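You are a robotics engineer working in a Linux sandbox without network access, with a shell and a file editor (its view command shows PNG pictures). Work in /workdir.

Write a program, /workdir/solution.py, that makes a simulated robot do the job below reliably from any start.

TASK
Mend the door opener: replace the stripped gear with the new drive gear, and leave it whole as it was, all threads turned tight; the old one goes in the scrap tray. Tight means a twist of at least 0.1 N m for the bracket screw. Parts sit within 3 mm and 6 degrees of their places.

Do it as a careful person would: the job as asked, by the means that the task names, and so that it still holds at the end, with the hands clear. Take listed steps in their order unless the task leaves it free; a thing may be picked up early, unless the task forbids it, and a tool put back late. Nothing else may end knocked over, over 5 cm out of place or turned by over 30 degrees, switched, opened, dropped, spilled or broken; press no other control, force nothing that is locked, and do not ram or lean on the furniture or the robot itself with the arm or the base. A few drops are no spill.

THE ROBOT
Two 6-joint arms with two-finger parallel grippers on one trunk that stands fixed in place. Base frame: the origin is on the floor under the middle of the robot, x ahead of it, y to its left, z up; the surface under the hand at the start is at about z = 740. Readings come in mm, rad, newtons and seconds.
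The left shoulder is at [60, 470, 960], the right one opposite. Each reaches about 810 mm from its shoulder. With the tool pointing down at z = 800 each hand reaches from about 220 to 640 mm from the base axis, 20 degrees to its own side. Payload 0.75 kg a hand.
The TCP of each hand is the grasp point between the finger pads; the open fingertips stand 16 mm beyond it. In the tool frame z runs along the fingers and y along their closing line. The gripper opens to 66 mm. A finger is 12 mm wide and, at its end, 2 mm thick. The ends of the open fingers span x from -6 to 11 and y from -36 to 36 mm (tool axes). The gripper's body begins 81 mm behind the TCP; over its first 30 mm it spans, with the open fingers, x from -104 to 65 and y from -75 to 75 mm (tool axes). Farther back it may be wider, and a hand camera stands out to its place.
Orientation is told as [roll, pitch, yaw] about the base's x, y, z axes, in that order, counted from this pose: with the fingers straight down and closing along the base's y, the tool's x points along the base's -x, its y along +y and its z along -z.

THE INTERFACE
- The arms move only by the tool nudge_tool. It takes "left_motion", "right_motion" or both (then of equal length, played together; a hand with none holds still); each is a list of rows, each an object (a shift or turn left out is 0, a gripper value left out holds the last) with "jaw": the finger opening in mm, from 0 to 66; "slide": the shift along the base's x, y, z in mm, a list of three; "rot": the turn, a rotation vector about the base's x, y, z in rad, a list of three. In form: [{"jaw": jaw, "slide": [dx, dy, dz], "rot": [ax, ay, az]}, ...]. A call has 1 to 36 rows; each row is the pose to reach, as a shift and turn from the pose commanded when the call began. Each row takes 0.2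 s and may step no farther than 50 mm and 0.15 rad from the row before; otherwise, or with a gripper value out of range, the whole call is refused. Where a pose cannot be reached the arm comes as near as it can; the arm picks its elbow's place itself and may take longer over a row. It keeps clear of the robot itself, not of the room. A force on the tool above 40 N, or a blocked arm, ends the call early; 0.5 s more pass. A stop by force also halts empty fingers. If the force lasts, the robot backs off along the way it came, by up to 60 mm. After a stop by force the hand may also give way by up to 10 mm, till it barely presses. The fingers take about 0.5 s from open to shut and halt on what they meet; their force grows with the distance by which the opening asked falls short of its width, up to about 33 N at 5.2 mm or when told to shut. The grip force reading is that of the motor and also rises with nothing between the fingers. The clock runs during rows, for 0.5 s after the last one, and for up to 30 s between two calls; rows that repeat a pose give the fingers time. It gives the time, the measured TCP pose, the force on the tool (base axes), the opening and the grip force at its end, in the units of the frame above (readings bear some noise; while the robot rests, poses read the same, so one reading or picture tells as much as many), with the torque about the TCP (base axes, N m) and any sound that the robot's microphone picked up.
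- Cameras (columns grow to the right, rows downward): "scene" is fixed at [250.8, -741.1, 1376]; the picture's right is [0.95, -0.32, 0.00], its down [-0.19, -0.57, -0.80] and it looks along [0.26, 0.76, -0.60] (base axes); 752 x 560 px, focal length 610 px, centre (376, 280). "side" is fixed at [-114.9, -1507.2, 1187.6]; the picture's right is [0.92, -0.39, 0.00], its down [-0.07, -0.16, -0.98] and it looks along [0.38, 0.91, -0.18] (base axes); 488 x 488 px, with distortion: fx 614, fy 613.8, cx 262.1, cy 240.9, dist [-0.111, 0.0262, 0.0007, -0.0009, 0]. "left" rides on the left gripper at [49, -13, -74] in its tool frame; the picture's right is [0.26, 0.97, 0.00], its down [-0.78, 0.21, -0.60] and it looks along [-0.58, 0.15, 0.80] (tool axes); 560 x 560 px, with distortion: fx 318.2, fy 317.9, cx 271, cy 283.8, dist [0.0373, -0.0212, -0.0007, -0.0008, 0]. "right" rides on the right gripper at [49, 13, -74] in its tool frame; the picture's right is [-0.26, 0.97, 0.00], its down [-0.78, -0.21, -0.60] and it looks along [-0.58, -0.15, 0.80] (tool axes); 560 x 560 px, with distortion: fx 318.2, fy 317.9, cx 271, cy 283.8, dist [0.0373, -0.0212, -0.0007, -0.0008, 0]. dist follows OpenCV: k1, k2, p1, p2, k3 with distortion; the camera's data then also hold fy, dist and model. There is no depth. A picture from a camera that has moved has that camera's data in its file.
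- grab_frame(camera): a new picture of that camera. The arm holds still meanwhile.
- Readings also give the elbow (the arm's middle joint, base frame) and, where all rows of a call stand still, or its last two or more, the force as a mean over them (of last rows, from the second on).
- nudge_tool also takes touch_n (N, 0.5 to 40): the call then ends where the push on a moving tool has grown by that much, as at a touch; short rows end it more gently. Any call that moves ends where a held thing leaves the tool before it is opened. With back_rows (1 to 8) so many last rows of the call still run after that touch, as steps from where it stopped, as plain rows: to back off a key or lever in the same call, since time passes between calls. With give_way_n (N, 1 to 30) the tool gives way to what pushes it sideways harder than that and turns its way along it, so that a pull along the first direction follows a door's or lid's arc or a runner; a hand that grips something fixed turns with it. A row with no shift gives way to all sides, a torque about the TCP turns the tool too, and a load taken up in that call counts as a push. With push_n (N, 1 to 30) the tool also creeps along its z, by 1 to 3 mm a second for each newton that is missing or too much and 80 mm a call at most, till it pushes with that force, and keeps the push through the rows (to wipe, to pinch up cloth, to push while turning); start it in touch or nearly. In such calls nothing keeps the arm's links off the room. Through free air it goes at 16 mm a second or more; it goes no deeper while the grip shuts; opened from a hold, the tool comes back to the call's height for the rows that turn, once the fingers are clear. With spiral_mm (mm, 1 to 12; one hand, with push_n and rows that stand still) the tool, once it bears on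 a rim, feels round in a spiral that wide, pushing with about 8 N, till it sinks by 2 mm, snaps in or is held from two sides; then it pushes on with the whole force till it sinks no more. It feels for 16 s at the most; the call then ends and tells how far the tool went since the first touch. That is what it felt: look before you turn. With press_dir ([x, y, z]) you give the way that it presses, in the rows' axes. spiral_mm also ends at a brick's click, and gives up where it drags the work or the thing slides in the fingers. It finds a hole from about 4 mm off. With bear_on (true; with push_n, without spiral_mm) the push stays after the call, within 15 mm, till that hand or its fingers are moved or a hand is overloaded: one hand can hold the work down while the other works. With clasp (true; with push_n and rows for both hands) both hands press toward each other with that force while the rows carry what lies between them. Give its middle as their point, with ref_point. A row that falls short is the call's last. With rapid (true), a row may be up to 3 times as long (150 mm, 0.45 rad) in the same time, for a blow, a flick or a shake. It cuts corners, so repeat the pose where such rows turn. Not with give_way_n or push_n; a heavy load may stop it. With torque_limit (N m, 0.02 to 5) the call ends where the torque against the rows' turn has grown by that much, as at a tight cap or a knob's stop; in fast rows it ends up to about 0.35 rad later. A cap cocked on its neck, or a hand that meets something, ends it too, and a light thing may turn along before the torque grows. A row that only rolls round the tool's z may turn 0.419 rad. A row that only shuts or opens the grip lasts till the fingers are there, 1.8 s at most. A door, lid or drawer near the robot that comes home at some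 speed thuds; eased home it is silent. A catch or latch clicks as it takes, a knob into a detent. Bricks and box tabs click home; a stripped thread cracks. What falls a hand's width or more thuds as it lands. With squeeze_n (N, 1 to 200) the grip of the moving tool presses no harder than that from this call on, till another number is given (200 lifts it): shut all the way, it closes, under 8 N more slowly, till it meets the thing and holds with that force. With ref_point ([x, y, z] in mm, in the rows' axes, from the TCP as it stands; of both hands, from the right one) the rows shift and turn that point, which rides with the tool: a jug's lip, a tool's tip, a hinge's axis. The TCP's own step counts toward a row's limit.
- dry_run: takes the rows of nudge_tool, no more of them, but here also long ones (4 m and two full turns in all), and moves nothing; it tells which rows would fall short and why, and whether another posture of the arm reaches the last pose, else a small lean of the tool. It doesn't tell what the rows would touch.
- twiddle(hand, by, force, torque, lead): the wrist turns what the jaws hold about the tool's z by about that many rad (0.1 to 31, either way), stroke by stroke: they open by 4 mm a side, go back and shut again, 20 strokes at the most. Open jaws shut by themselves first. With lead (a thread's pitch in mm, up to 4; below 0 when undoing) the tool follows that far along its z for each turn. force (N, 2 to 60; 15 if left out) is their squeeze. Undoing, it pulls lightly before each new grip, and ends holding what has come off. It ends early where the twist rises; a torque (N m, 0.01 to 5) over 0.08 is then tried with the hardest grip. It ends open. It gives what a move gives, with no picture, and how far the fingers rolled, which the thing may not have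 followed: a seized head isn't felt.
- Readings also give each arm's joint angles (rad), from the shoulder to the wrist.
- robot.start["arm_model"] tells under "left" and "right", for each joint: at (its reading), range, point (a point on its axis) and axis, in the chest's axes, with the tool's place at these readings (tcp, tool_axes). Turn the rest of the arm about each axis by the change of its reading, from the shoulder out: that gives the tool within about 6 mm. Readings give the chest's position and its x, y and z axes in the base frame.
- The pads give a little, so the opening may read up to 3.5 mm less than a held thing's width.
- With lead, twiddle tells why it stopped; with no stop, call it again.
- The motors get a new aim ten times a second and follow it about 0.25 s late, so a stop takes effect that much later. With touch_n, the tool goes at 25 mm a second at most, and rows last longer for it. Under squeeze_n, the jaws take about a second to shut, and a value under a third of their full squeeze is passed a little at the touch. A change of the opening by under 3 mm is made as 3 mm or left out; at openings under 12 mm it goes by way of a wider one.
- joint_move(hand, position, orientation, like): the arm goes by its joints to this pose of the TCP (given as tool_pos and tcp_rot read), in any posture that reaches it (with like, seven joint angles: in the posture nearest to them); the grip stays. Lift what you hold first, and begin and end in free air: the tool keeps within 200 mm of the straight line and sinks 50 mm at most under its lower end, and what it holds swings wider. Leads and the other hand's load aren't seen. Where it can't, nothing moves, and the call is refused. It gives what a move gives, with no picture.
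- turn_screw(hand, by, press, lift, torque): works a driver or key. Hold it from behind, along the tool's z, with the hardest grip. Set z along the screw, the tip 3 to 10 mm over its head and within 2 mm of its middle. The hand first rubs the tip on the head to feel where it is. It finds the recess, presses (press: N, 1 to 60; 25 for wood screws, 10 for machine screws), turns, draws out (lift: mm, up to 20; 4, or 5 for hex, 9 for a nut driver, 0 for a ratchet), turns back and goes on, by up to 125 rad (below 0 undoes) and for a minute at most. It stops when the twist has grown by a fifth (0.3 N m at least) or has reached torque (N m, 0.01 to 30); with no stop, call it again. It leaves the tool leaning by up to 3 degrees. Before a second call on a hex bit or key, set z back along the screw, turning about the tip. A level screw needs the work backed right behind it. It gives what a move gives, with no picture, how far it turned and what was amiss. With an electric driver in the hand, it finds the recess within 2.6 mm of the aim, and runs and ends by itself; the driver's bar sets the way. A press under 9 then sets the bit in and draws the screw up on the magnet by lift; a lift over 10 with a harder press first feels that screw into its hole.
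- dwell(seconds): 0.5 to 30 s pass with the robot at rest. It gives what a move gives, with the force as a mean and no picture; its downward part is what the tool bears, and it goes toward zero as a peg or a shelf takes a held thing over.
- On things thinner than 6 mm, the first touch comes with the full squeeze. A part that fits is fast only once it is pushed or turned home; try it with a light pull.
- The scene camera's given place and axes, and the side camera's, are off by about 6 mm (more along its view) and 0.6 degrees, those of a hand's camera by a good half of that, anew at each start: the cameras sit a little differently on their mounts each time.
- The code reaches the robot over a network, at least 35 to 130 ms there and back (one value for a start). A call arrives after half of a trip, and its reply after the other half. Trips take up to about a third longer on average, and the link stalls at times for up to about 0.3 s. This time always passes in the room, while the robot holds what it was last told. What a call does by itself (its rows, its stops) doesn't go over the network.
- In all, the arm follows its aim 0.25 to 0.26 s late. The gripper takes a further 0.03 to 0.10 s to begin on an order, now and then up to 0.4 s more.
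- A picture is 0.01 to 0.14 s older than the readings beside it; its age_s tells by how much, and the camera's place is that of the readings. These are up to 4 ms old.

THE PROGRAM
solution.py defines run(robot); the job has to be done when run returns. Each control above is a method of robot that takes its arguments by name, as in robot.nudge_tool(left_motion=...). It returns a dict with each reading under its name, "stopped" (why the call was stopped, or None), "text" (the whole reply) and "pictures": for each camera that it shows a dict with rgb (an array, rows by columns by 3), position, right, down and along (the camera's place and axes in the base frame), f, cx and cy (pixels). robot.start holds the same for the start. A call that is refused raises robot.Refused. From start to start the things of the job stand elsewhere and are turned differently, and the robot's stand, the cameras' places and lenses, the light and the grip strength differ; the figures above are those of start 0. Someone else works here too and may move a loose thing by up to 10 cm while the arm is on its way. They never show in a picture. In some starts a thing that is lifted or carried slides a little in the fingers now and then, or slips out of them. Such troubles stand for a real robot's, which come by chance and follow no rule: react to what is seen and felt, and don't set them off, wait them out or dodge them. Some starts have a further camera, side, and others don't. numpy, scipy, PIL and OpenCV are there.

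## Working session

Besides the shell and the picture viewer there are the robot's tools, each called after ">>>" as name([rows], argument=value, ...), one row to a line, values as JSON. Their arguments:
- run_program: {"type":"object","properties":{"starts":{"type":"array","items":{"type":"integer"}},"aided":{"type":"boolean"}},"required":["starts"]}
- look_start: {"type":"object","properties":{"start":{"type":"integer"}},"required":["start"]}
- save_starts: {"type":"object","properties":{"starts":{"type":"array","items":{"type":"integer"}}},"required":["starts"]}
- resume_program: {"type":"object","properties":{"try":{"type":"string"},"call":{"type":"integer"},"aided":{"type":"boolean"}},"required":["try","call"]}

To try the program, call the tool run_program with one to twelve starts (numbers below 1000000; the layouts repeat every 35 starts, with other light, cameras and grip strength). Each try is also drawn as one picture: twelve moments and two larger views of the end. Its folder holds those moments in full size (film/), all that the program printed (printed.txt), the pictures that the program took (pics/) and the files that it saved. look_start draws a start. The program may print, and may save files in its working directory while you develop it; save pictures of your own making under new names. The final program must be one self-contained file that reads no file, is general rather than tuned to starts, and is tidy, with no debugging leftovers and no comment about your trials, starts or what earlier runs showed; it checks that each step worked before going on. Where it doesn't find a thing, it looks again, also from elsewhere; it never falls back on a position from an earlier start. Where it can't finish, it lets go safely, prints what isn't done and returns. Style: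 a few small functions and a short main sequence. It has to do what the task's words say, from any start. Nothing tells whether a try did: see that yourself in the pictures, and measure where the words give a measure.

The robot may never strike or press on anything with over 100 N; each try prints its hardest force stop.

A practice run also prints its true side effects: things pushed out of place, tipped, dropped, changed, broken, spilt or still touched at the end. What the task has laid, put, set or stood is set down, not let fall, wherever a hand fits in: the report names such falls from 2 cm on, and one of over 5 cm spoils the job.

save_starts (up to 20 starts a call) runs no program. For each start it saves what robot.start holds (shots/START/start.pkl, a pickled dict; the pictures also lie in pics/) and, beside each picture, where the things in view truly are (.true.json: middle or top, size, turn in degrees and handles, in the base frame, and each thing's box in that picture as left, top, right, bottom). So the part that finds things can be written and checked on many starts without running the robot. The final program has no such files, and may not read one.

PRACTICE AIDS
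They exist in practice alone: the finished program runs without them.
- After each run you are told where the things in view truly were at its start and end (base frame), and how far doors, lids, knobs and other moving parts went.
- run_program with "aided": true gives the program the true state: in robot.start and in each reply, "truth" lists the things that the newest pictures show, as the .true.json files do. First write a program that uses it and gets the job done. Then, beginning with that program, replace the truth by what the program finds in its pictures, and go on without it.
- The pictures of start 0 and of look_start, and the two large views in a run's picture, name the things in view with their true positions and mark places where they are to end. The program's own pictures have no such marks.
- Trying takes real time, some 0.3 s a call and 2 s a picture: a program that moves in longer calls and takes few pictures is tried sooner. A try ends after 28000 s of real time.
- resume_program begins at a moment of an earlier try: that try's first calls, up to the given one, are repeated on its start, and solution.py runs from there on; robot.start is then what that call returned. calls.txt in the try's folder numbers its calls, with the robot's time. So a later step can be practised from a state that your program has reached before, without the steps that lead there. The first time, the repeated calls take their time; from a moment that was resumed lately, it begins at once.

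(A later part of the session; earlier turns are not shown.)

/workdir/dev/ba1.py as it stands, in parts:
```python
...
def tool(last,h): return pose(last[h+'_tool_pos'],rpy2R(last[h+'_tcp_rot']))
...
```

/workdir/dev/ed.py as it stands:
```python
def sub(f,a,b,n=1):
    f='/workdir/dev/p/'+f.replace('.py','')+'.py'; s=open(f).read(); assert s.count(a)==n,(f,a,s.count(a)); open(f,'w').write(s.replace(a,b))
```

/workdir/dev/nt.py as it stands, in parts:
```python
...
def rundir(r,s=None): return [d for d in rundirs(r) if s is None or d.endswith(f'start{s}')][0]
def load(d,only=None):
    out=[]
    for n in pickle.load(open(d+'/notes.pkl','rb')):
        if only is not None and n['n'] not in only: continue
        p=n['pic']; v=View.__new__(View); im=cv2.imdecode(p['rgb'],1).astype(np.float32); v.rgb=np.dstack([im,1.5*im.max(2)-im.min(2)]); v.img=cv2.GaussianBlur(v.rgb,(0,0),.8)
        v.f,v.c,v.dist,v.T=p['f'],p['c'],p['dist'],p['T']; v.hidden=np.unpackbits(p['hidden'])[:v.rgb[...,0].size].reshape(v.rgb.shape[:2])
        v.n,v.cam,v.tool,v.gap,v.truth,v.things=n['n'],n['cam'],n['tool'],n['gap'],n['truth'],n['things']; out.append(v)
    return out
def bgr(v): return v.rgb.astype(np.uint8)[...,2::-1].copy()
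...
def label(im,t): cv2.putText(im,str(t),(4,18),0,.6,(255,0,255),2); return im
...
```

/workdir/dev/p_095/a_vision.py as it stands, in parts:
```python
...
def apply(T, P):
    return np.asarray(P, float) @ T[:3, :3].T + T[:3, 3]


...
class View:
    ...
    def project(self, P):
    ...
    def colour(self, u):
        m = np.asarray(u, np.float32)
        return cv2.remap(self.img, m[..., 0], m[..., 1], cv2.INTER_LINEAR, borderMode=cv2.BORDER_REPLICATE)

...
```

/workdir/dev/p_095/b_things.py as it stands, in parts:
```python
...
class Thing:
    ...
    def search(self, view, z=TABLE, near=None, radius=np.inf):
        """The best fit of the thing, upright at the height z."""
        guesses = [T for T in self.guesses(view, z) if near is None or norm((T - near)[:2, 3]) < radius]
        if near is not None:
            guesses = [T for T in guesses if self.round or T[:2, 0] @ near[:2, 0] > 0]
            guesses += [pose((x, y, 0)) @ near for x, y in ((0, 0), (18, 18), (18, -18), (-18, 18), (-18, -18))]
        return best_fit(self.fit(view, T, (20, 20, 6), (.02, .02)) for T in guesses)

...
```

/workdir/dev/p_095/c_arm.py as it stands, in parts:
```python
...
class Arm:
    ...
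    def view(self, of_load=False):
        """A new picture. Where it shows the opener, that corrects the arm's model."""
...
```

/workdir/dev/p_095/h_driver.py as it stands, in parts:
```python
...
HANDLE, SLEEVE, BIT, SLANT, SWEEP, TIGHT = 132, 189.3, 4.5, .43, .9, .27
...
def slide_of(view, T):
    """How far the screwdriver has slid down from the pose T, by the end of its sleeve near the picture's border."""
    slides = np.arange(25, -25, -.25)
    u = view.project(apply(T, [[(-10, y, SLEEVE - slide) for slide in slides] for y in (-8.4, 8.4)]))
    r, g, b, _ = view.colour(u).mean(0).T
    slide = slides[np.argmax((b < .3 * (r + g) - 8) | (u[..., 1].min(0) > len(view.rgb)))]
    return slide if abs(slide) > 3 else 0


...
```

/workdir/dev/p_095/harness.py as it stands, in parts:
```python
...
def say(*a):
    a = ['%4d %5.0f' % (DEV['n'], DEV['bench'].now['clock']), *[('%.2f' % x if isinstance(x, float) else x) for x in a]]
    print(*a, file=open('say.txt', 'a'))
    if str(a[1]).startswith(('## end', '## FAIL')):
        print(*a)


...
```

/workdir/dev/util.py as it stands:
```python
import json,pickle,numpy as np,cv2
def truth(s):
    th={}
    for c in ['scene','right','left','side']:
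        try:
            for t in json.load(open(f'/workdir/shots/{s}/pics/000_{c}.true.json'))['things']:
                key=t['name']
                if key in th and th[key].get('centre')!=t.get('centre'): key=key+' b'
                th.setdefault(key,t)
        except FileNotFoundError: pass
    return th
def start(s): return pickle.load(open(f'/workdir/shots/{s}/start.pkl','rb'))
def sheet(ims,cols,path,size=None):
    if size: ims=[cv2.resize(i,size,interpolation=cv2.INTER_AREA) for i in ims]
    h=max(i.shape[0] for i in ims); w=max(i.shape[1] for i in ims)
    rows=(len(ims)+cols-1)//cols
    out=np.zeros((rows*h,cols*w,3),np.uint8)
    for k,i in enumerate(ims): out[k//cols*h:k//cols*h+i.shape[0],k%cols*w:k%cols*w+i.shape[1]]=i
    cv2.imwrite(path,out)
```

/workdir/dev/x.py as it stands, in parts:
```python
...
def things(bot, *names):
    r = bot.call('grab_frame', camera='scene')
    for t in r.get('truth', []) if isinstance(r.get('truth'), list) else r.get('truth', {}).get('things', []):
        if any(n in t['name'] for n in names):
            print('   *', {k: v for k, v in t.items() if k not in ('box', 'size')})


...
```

```bash
cd /workdir/dev; cat > m7.py <<'EOF'
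from nt import *
r,s=map(int,sys.argv[1:3]); cs=list(map(int,sys.argv[3:]))
ims=[]
for v in load(rundir(r,s),only=set(cs)):
    T=v.tool@v.things['driver'][1]
    im=bgr(v)
    slides=np.arange(25,-25,-5)
    for y in (-8.4,8.4):
        for sl,u in zip(slides,v.project(apply(T,[(-10,y,SLEEVE-sl) for sl in slides]))):
            cv2.circle(im,tuple(u.astype(int)),2,(0,255,0) if sl else (0,0,255),-1)
    slides = np.arange(25, -25, -2.)
    u = v.project(apply(T, [[(-10, y, SLEEVE - slide) for slide in slides] for y in (-8.4, 8.4)]))
    print(v.n,v.things['driver'][1][:3,3],slide_of(v,T)); print(np.c_[slides,u[0],u[1],v.colour(u).mean(0)].round())
    ims.append(label(im,v.n))
cv2.imwrite('a.png',np.hstack(ims))
EOF
python3 m7.py 95 453 795 828 | cut -c1-120
```

```text
795 [ 56.76   0.   119.41] 7.25
[[ 25. 228. 435. 324. 421.  21.  19.  16.  15.]
 [ 23. 229. 448. 326. 434.  22.  19.  16.  17.]
 [ 21. 229. 461. 329. 448.  22.  20.  17.  16.]
 [ 19. 230. 475. 332. 463.  21.  19.  16.  16.]
 [ 17. 230. 490. 334. 478.  21.  20.  15.  17.]
 [ 15. 231. 505. 337. 493.  22.  19.  15.  17.]
 [ 13. 232. 521. 340. 510.  20.  17.  13.  17.]
 [ 11. 232. 537. 343. 527.  18.  16.  12.  15.]
 [  9. 233. 554. 346. 544.  15.  13.  10.  13.]
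 [  7. 233. 572. 349. 563.  15.  14.  10.  13.]
 [  5. 234. 590. 353. 582.  14.  12.   9.  12.]
 [  3. 235. 609. 356. 602.  13.  12.   8.  12.]
 [  1. 236. 628. 360. 622.  13.  10.   7.  13.]
 [ -1. 237. 648. 363. 643.  13.  10.   8.  12.]
 [ -3. 238. 669. 367. 665.  14.  12.   9.  12.]
 [ -5. 239. 689. 371. 686.  15.  12.  10.  13.]
 [ -7. 240. 710. 374. 708.  16.  14.  11.  13.]
 [ -9. 241. 731. 379. 732.  15.  14.  10.  12.]
 [-11. 242. 757. 383. 760.  16.  14.  10.  14.]
 [-13. 243. 784. 389. 789.  19.  16.  12.  16.]
 [-15. 244. 812. 394. 820.  26.  20.  12.  27.]
 [-17. 246. 842. 400. 852.  84.  71.  50.  76.]
 [-19. 247. 874. 406. 887.  30.  28.  23.  22.]
 [-21. 248. 908. 413. 924.  33.  28.  21.  28.]
 [-23. 250. 943. 420. 963.  26.  22.  15.  24.]]
828 [ 54.05   0.58 128.69] 0
[[ 25. 223. 386. 313. 371.  29.  25.  21.  23.]
 [ 23. 223. 397. 315. 382.  26.  24.  20.  20.]
 [ 21. 223. 409. 317. 394.  26.  23.  19.  20.]
 [ 19. 223. 421. 320. 407.  25.  23.  20.  18.]
 [ 17. 223. 434. 322. 420.  25.  22.  20.  18.]
 [ 15. 223. 448. 324. 434.  25.  23.  18.  20.]
 [ 13. 223. 462. 327. 448.  24.  22.  18.  18.]
 [ 11. 223. 476. 329. 463.  25.  22.  19.  18.]
 [  9. 224. 491. 332. 479.  24.  21.  18.  18.]
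 [  7. 224. 507. 334. 496.  23.  20.  17.  17.]
 [  5. 224. 524. 337. 513.  23.  19.  16.  19.]
 [  3. 224. 541. 340. 531.  20.  17.  14.  17.]
 [  1. 224. 559. 344. 550.  19.  15.  12.  17.]
 [ -1. 224. 578. 347. 570.  18.  15.  11.  15.]
 [ -3. 225. 598. 350. 590.  17.  13.  10.  15.]
 [ -5. 225. 618. 354. 612.  17.  14.  11.  15.]
 [ -7. 225. 639. 357. 634.  18.  15.  12.  15.]
 [ -9. 226. 661. 361. 657.  18.  15.  11.  16.]
 [-11. 226. 683. 365. 680.  17.  14.  10.  16.]
 [-13. 227. 705. 368. 704.  17.  15.  11.  15.]
 [-15. 228. 727. 372. 729.  18.  14.  10.  17.]
 [-17. 228. 755. 377. 759.  16.  12.   9.  16.]
 [-19. 228. 784. 383. 791.  16.  13.   9.  15.]
 [-21. 229. 816. 388. 825.  19.  15.  12.  16.]
 [-23. 229. 849. 394. 862.  22.  18.  13.  20.]]
```

View /workdir/dev/a.png

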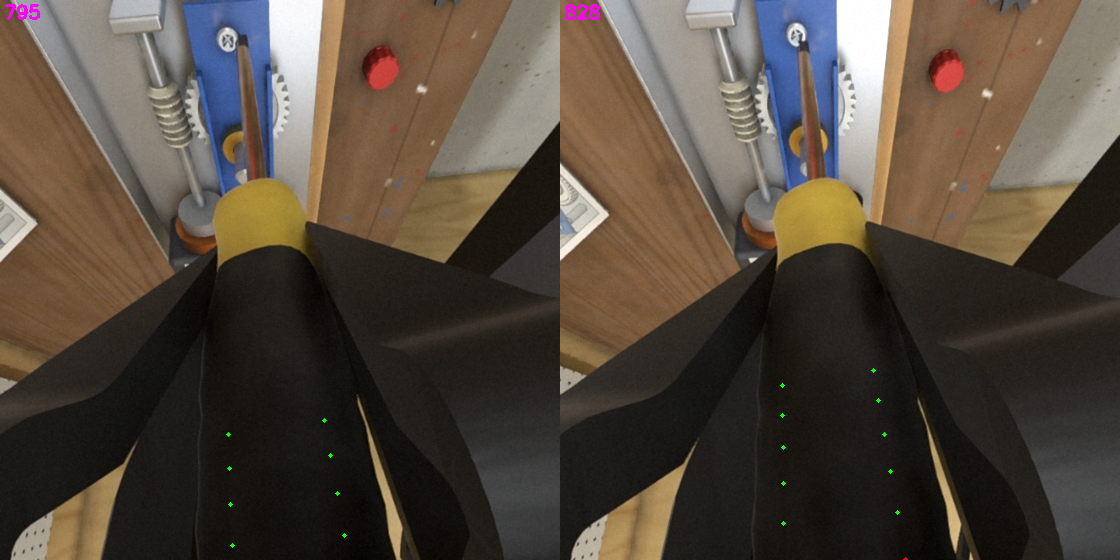

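```bash
cd /workdir/dev; cat > /tmp/e.py <<'EOF'
from ed import sub
sub('h_driver.py','''    slide = slides[np.argmax((b < .3 * (r + g) - 8) | (u[..., 1].min(0) > len(view.rgb)))]
''','''    slide = slides[np.argmax(np.where(u[..., 1].min(0) > len(view.rgb), slides <= 0, b < .3 * (r + g) - 8))]
''')
EOF
PYTHONPATH=. python3 /tmp/e.py; cd ../runs; grep -A2 "collar" 0{87,92,93,95}_*/say.txt | grep -A2 -E "collar \S+ -?[1-9]" | cut -c1-160; python3 - <<'EOF'
import glob,re,numpy as np
E=[]
for d in sorted(glob.glob('0[89]*_start*')):
    if int(d[:3]) not in (87,92,93,95): continue
    L=open(d+'/say.txt').read().split('\n'); e=[]
    for i,l in enumerate(L):
        m=re.search(r' tip \[.*?\] \[(.*?)\]',l)
        if m and 'screwdriver' in L[i+1]:
            t=re.search(r'\[(.*?)\]',L[i+1]).group(1).split(',')
            e.append(float(m.group(1).split()[2])-(float(t[2])-103.5))
    if e: print(d,np.round(e[:8],1))
EOF
```

```text
087_start409/say.txt: 718  1247 collar 0.13 9.00 [ 60.3    0.   127.12]
087_start409/say.txt- 718  1247 dark [248.58  36.77] [11 27] 0.49656194
087_start409/say.txt- 718  1247 tip [ 55.5    2.09 129.37] [396.94 -94.95 825.5 ]
--
087_start409/say.txt: 794  1369 collar 0.14 -3.50 [ 51.95   2.6  127.1 ]
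087_start409/say.txt- 794  1369 dark [247.37  42.74] [10 43] 0.51873296
087_start409/say.txt- 794  1369 tip [ 53.31   0.93 126.53] [ 313.96 -299.97  839.98]
--
095_start453/say.txt: 795  1273 collar 0.20 7.25 [ 59.79   0.   126.  ]
095_start453/say.txt- 795  1273 dark [242.12  40.33] [10 11] 0.4570309
095_start453/say.txt- 795  1273 tip [ 54.05   0.58 128.69] [448.17   2.79 825.95]
087_start406 [0.5 0.8 0.5 0.5 5.5]
087_start407 [0.4 0.4 0.7 3.1]
087_start408 [ 0.5 -0.1 -0. ]
087_start409 [ 0.  -0.6  3.5]
087_start410 [ 0.1  0.4 -0.2]
087_start413 [-0.1  0.9  0.   0.3  0.4  3.2]
087_start414 [0.3 1.  2.2]
087_start415 [1.1 1.2 2.1]
087_start416 [ 0.1 -0.2 -4.3]
087_start418 [0.5 0.2 1.6]
092_start419 [1.7 1.9 1.6]
092_start420 [0.9 1.2 1.6 1.4 2.2]
092_start421 [1.  1.6 2.2]
092_start422 [ 0.4  0.2 -1.1]
092_start423 [2.6 3.4 3.5 4.2]
092_start425 [0.2 0.5 2. ]
092_start426 [1.3 1.5 1.4]
092_start427 [1.  1.5 1.  1.5 1.1 1.3 5.6]
092_start428 [ 0.1 -0.5 -0.1 -0.5 -0.2 -0.6 -2.9]
092_start429 [ 0.5 -0.5 -0.2]
092_start430 [-0.2 -0.2  1.3]
093_start431 [ 0.2 -0.4  0.3]
093_start432 [-0.4 -0.   0.1]
093_start433 [ 0.1 -0.4 -0.3 -0.5 -0.6 -0.5]
093_start434 [ 1.4  1.2 -0.8]
093_start435 [ 1.3  1.3 -0.5]
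093_start436 [ 0.5  1.  -0. ]
093_start437 [0.5 0.2 0.7]
093_start438 [0.1 0.1 1.7]
093_start439 [0.9 0.7 0.4 1.3 0.9 0.9 0.5]
093_start440 [-0.1 -0.1 -0.4 -0.4  0.3 -0.2  0.3  0.1]
093_start441 [-0.8 -0.5 -1.1 -0.4  1.1]
093_start442 [1.6 1.6 1.7 2.9 2.8 4.2]
095_start443 [ 2.4  2.6 -0. ]
095_start444 [1.1 1.4 3.3]
095_start445 [ 0.1 -0.6 -0.6]
095_start446 [0.5 0.4 3.7]
095_start448 [0.5 0.3 1. ]
095_start449 [0.7 0.9 0.7 1.4]
095_start450 [ 0.4 -0.   0.9  4.5]
095_start451 [1.2 1.3 2.2]
095_start452 [ 0.5  0.7 -1.3  0.3 -0.3]
095_start453 [-6.5 -7.1 -7.  -6.6 -6.6 -6.5 -6.4 -6.8]
095_start454 [1.4 1.1 1.5 2.5]
095_start482 [ 0.   0.3 -2.2]
```

```bash
cd /workdir/dev; ls; python3 m7.py 95 453 795; python3 m7.py 87 409 718
```

```text
a.png
b.png
ba0.py
ba1.py
core.py
core_old.py
dr.sh
e1.py
e10.py
e11.py
e12.py
e13.py
e14.py
e15.py
e16.py
e17.py
e18.py
e19.py
e2.py
e20.py
e21.py
e22.py
e3.py
e30.py
e31.py
e32.py
e4.py
e5.py
e6.py
e7.py
e8.py
e9.py
ed.py
f0.py
f1.py
f2.py
final_058.py
fits.pkl
fs.py
g1.py
g10.py
g11.py
g12.py
g13.py
g14.py
g15.py
g16.py
g17.py
g18.py
g19.py
g2.py
g20.py
g21.py
g22.py
g23.py
g24.py
g25.py
g26.py
g27.py
g28.py
g3.py
g4.py
g5.py
g6.py
g7.py
g8.py
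g9.py
h1.py
h10.py
h2.py
h3.py
h4.py
h5.py
h6.py
h7.py
h8.py
h9.py
harness.py
hist.py
hov.pkl
i1.py
i2.py
i3.py
i4.py
i5.py
i6.py
i7.py
j1.py
j2.py
j3.py
j4.py
j5.py
j6.py
j7.py
j8.py
j9.py
k1.py
k2.py
kin.py
la.py
land.npy
last.py
lg.py
loc.npy
m1.py
m2.py
m3.py
m4.py
m5.py
m6.py
m7.py
mk.py
mp.py
nt.py
p
p_050
p_052
p_057
p_061
p_068
p_078
p_080
p_081
p_083
p_087
p_092
p_093
p_095
plot.py
s1.png
s2.png
s3.png
sid.py
sl.py
sm.py
sw.py
t1.py
t2.py
t3.py
t4.py
t5.py
t6.py
t7.py
t8.py
t9.py
tl.sh
tool.py
tr.py
util.py
v2.py
v3.py
vis.py
vw.py
x.py
x1.py
x2.py
x20.py
x21.py
x30.py
x31.py
x32.py
x_ins.py
x_out.py
x_sw.py
xg.py
xj.py
xlib.py
795 [ 56.76   0.   119.41] 0
[[ 25. 228. 435. 324. 421.  21.  19.  16.  15.]
 [ 23. 229. 448. 326. 434.  22.  19.  16.  17.]
 [ 21. 229. 461. 329. 448.  22.  20.  17.  16.]
 [ 19. 230. 475. 332. 463.  21.  19.  16.  16.]
 [ 17. 230. 490. 334. 478.  21.  20.  15.  17.]
 [ 15. 231. 505. 337. 493.  22.  19.  15.  17.]
 [ 13. 232. 521. 340. 510.  20.  17.  13.  17.]
 [ 11. 232. 537. 343. 527.  18.  16.  12.  15.]
 [  9. 233. 554. 346. 544.  15.  13.  10.  13.]
 [  7. 233. 572. 349. 563.  15.  14.  10.  13.]
 [  5. 234. 590. 353. 582.  14.  12.   9.  12.]
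 [  3. 235. 609. 356. 602.  13.  12.   8.  12.]
 [  1. 236. 628. 360. 622.  13.  10.   7.  13.]
 [ -1. 237. 648. 363. 643.  13.  10.   8.  12.]
 [ -3. 238. 669. 367. 665.  14.  12.   9.  12.]
 [ -5. 239. 689. 371. 686.  15.  12.  10.  13.]
 [ -7. 240. 710. 374. 708.  16.  14.  11.  13.]
 [ -9. 241. 731. 379. 732.  15.  14.  10.  12.]
 [-11. 242. 757. 383. 760.  16.  14.  10.  14.]
 [-13. 243. 784. 389. 789.  19.  16.  12.  16.]
 [-15. 244. 812. 394. 820.  26.  20.  12.  27.]
 [-17. 246. 842. 400. 852.  84.  71.  50.  76.]
 [-19. 247. 874. 406. 887.  30.  28.  23.  22.]
 [-21. 248. 908. 413. 924.  33.  28.  21.  28.]
 [-23. 250. 943. 420. 963.  26.  22.  15.  24.]]
718 [ 56.55   0.   118.94] 9.0
[[ 25. 239. 379. 320. 366.  27.  21.  16.  24.]
 [ 23. 239. 390. 322. 376.  25.  20.  15.  23.]
 [ 21. 240. 400. 324. 387.  24.  19.  14.  22.]
 [ 19. 240. 411. 326. 398.  24.  19.  14.  22.]
 [ 17. 241. 422. 328. 409.  24.  19.  13.  22.]
 [ 15. 242. 433. 330. 421.  24.  19.  13.  24.]
 [ 13. 242. 445. 333. 433.  23.  18.  12.  22.]
 [ 11. 243. 458. 335. 446.  21.  15.  10.  21.]
 [  9. 243. 471. 337. 459.  47.  34.  13.  58.]
 [  7. 244. 484. 340. 473.  95.  69.  22. 121.]
 [  5. 245. 498. 342. 487.  89.  65.  20. 114.]
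 [  3. 246. 512. 345. 502.  86.  62.  18. 111.]
 [  1. 246. 527. 348. 517.  84.  60.  17. 109.]
 [ -1. 247. 542. 351. 533.  79.  57.  16. 103.]
 [ -3. 248. 558. 354. 550.  68.  49.  14.  88.]
 [ -5. 249. 574. 357. 567.  71.  52.  17.  90.]
 [ -7. 250. 591. 360. 585.  73.  54.  18.  91.]
 [ -9. 251. 609. 364. 603.  74.  55.  19.  92.]
 [-11. 252. 627. 367. 622.  77.  58.  20.  95.]
 [-13. 253. 645. 370. 641.  81.  61.  22.  99.]
 [-15. 254. 664. 374. 661.  86.  65.  25. 104.]
 [-17. 255. 683. 377. 680.  97.  74.  33. 113.]
 [-19. 257. 703. 381. 700.  59.  43.  17.  72.]
 [-21. 258. 721. 384. 721.  42.  30.  12.  50.]
 [-23. 259. 744. 389. 746.  47.  36.  20.  51.]]
```

```bash
cd /workdir/dev; cp -r p p_096; python3 mp.py final; wc /workdir/solution.py; python3 -m pyflakes /workdir/solution.py 2>&1 | head -20; awk 'length>120' /workdir/solution.py | wc -l; grep -n "pickle\|open(\|#D\|truth\|harness\|note(" /workdir/solution.py | head -20; grep -n "print(" /workdir/solution.py; grep -n "^import\|^from" /workdir/solution.py
```

```text
 1556  9686 71219 /workdir/solution.py
python3.13: No module named pyflakes
13
1524:            print(f'While clearing up: {trouble}.')
1554:            print(f'Stopped: {trouble}. Not done:', ', '.join(text for text, *_ in steps[done:]))
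1556:    print('The new gear is in, and the opener is whole again.')
5:import copy
6:import itertools
8:import cv2
9:import numpy as np
10:from numpy.linalg import inv, norm
11:from scipy.ndimage import maximum_filter1d
12:from scipy.spatial.transform import Rotation
```

```bash
cd /workdir; cat > dev/lint.py <<'EOF'
import ast,sys,collections
src=open('/workdir/solution.py').read()
t=ast.parse(src)
names=collections.Counter()
for n in ast.walk(t):
    if isinstance(n,ast.Name) and isinstance(n.ctx,ast.Load): names[n.id]+=1
    if isinstance(n,ast.Attribute) and isinstance(n.ctx,ast.Load): names[n.attr]+=1
for n in t.body:
    if isinstance(n,(ast.FunctionDef,ast.ClassDef)) and not names[n.name]: print('unused def',n.name)
    if isinstance(n,ast.Assign):
        for x in ast.walk(n.targets[0]):
            if isinstance(x,ast.Name) and not names[x.id]: print('unused const',x.id)
    if isinstance(n,(ast.Import,ast.ImportFrom)):
        for a in n.names:
            if not names[(a.asname or a.name).split('.')[0]]: print('unused import',a.name)
    if isinstance(n,ast.ClassDef):
        for m in n.body:
            if isinstance(m,ast.FunctionDef) and not names[m.name] and not m.name.startswith('__'): print('unused method',n.name,m.name)
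L=[]
for f in ast.walk(t):
    if isinstance(f,ast.FunctionDef):
        st={x.id for x in ast.walk(f) if isinstance(x,ast.Name) and isinstance(x.ctx,ast.Store)}
        ld={x.id for x in ast.walk(f) if isinstance(x,ast.Name) and isinstance(x.ctx,ast.Load)}
        ar={a.arg for a in f.args.args}
        u=[x for x in (st|ar)-ld if x not in('_','self')]
        if u: print(f.name,f.lineno,'unused',u)
        L.append((f.end_lineno-f.lineno+1,f.name))
        if not ast.get_docstring(f): print('nodoc',f.name)
print(sorted(L)[::-1][:12], len(L))
EOF
python3 dev/lint.py
```

```text
unused def run
nodoc turn
nodoc turn_of
nodoc pose
nodoc apply
nodoc moved
nodoc raised
nodoc heading
nodoc lean
nodoc level
nodoc flat
nodoc first
nodoc spread
red 176 unused ['b']
nodoc red
blue 180 unused ['g']
nodoc blue
nodoc cream
nodoc yellow
nodoc brown
nodoc white
nodoc grey
nodoc line
nodoc ring
nodoc oblong
nodoc toothed
nodoc placed
nodoc best_fit
nodoc make_things
nodoc finger_outline
nodoc finger_bulk
nodoc spot_aslant
nodoc let_go
set_down 1120 unused ['part']
nodoc set_down
nodoc return_driver
nodoc park
nodoc scrap
nodoc refit
nodoc go_home
nodoc plan
nodoc run
nodoc __init__
nodoc project
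nodoc ray
nodoc colour
nodoc shows
nodoc __init__
nodoc __init__
nodoc get
nodoc joints
nodoc wrist
nodoc reading
nodoc reading_at
nodoc joints_at
nodoc within_reach
nodoc room
nodoc follow
nodoc settle
nodoc travel_alone
nodoc jaw
nodoc holds
nodoc check_grip
nodoc rock
seek 749 unused ['reply']
nodoc __init__
nodoc call
nodoc picture
nodoc nearest
nodoc holder
nodoc on_shaft
nodoc seat
nodoc scene
nodoc map_table
nodoc cheapest
nodoc fault
nodoc lift
[(25, 'make_things'), (23, 'survey'), (22, 'fit'), (21, 'stand_driver'), (21, 'spin'), (21, 'free_spot'), (20, 'go'), (19, 'take'), (19, 'land'), (18, 'tighten'), (18, 'take_driver'), (18, 'plan')] 164
```

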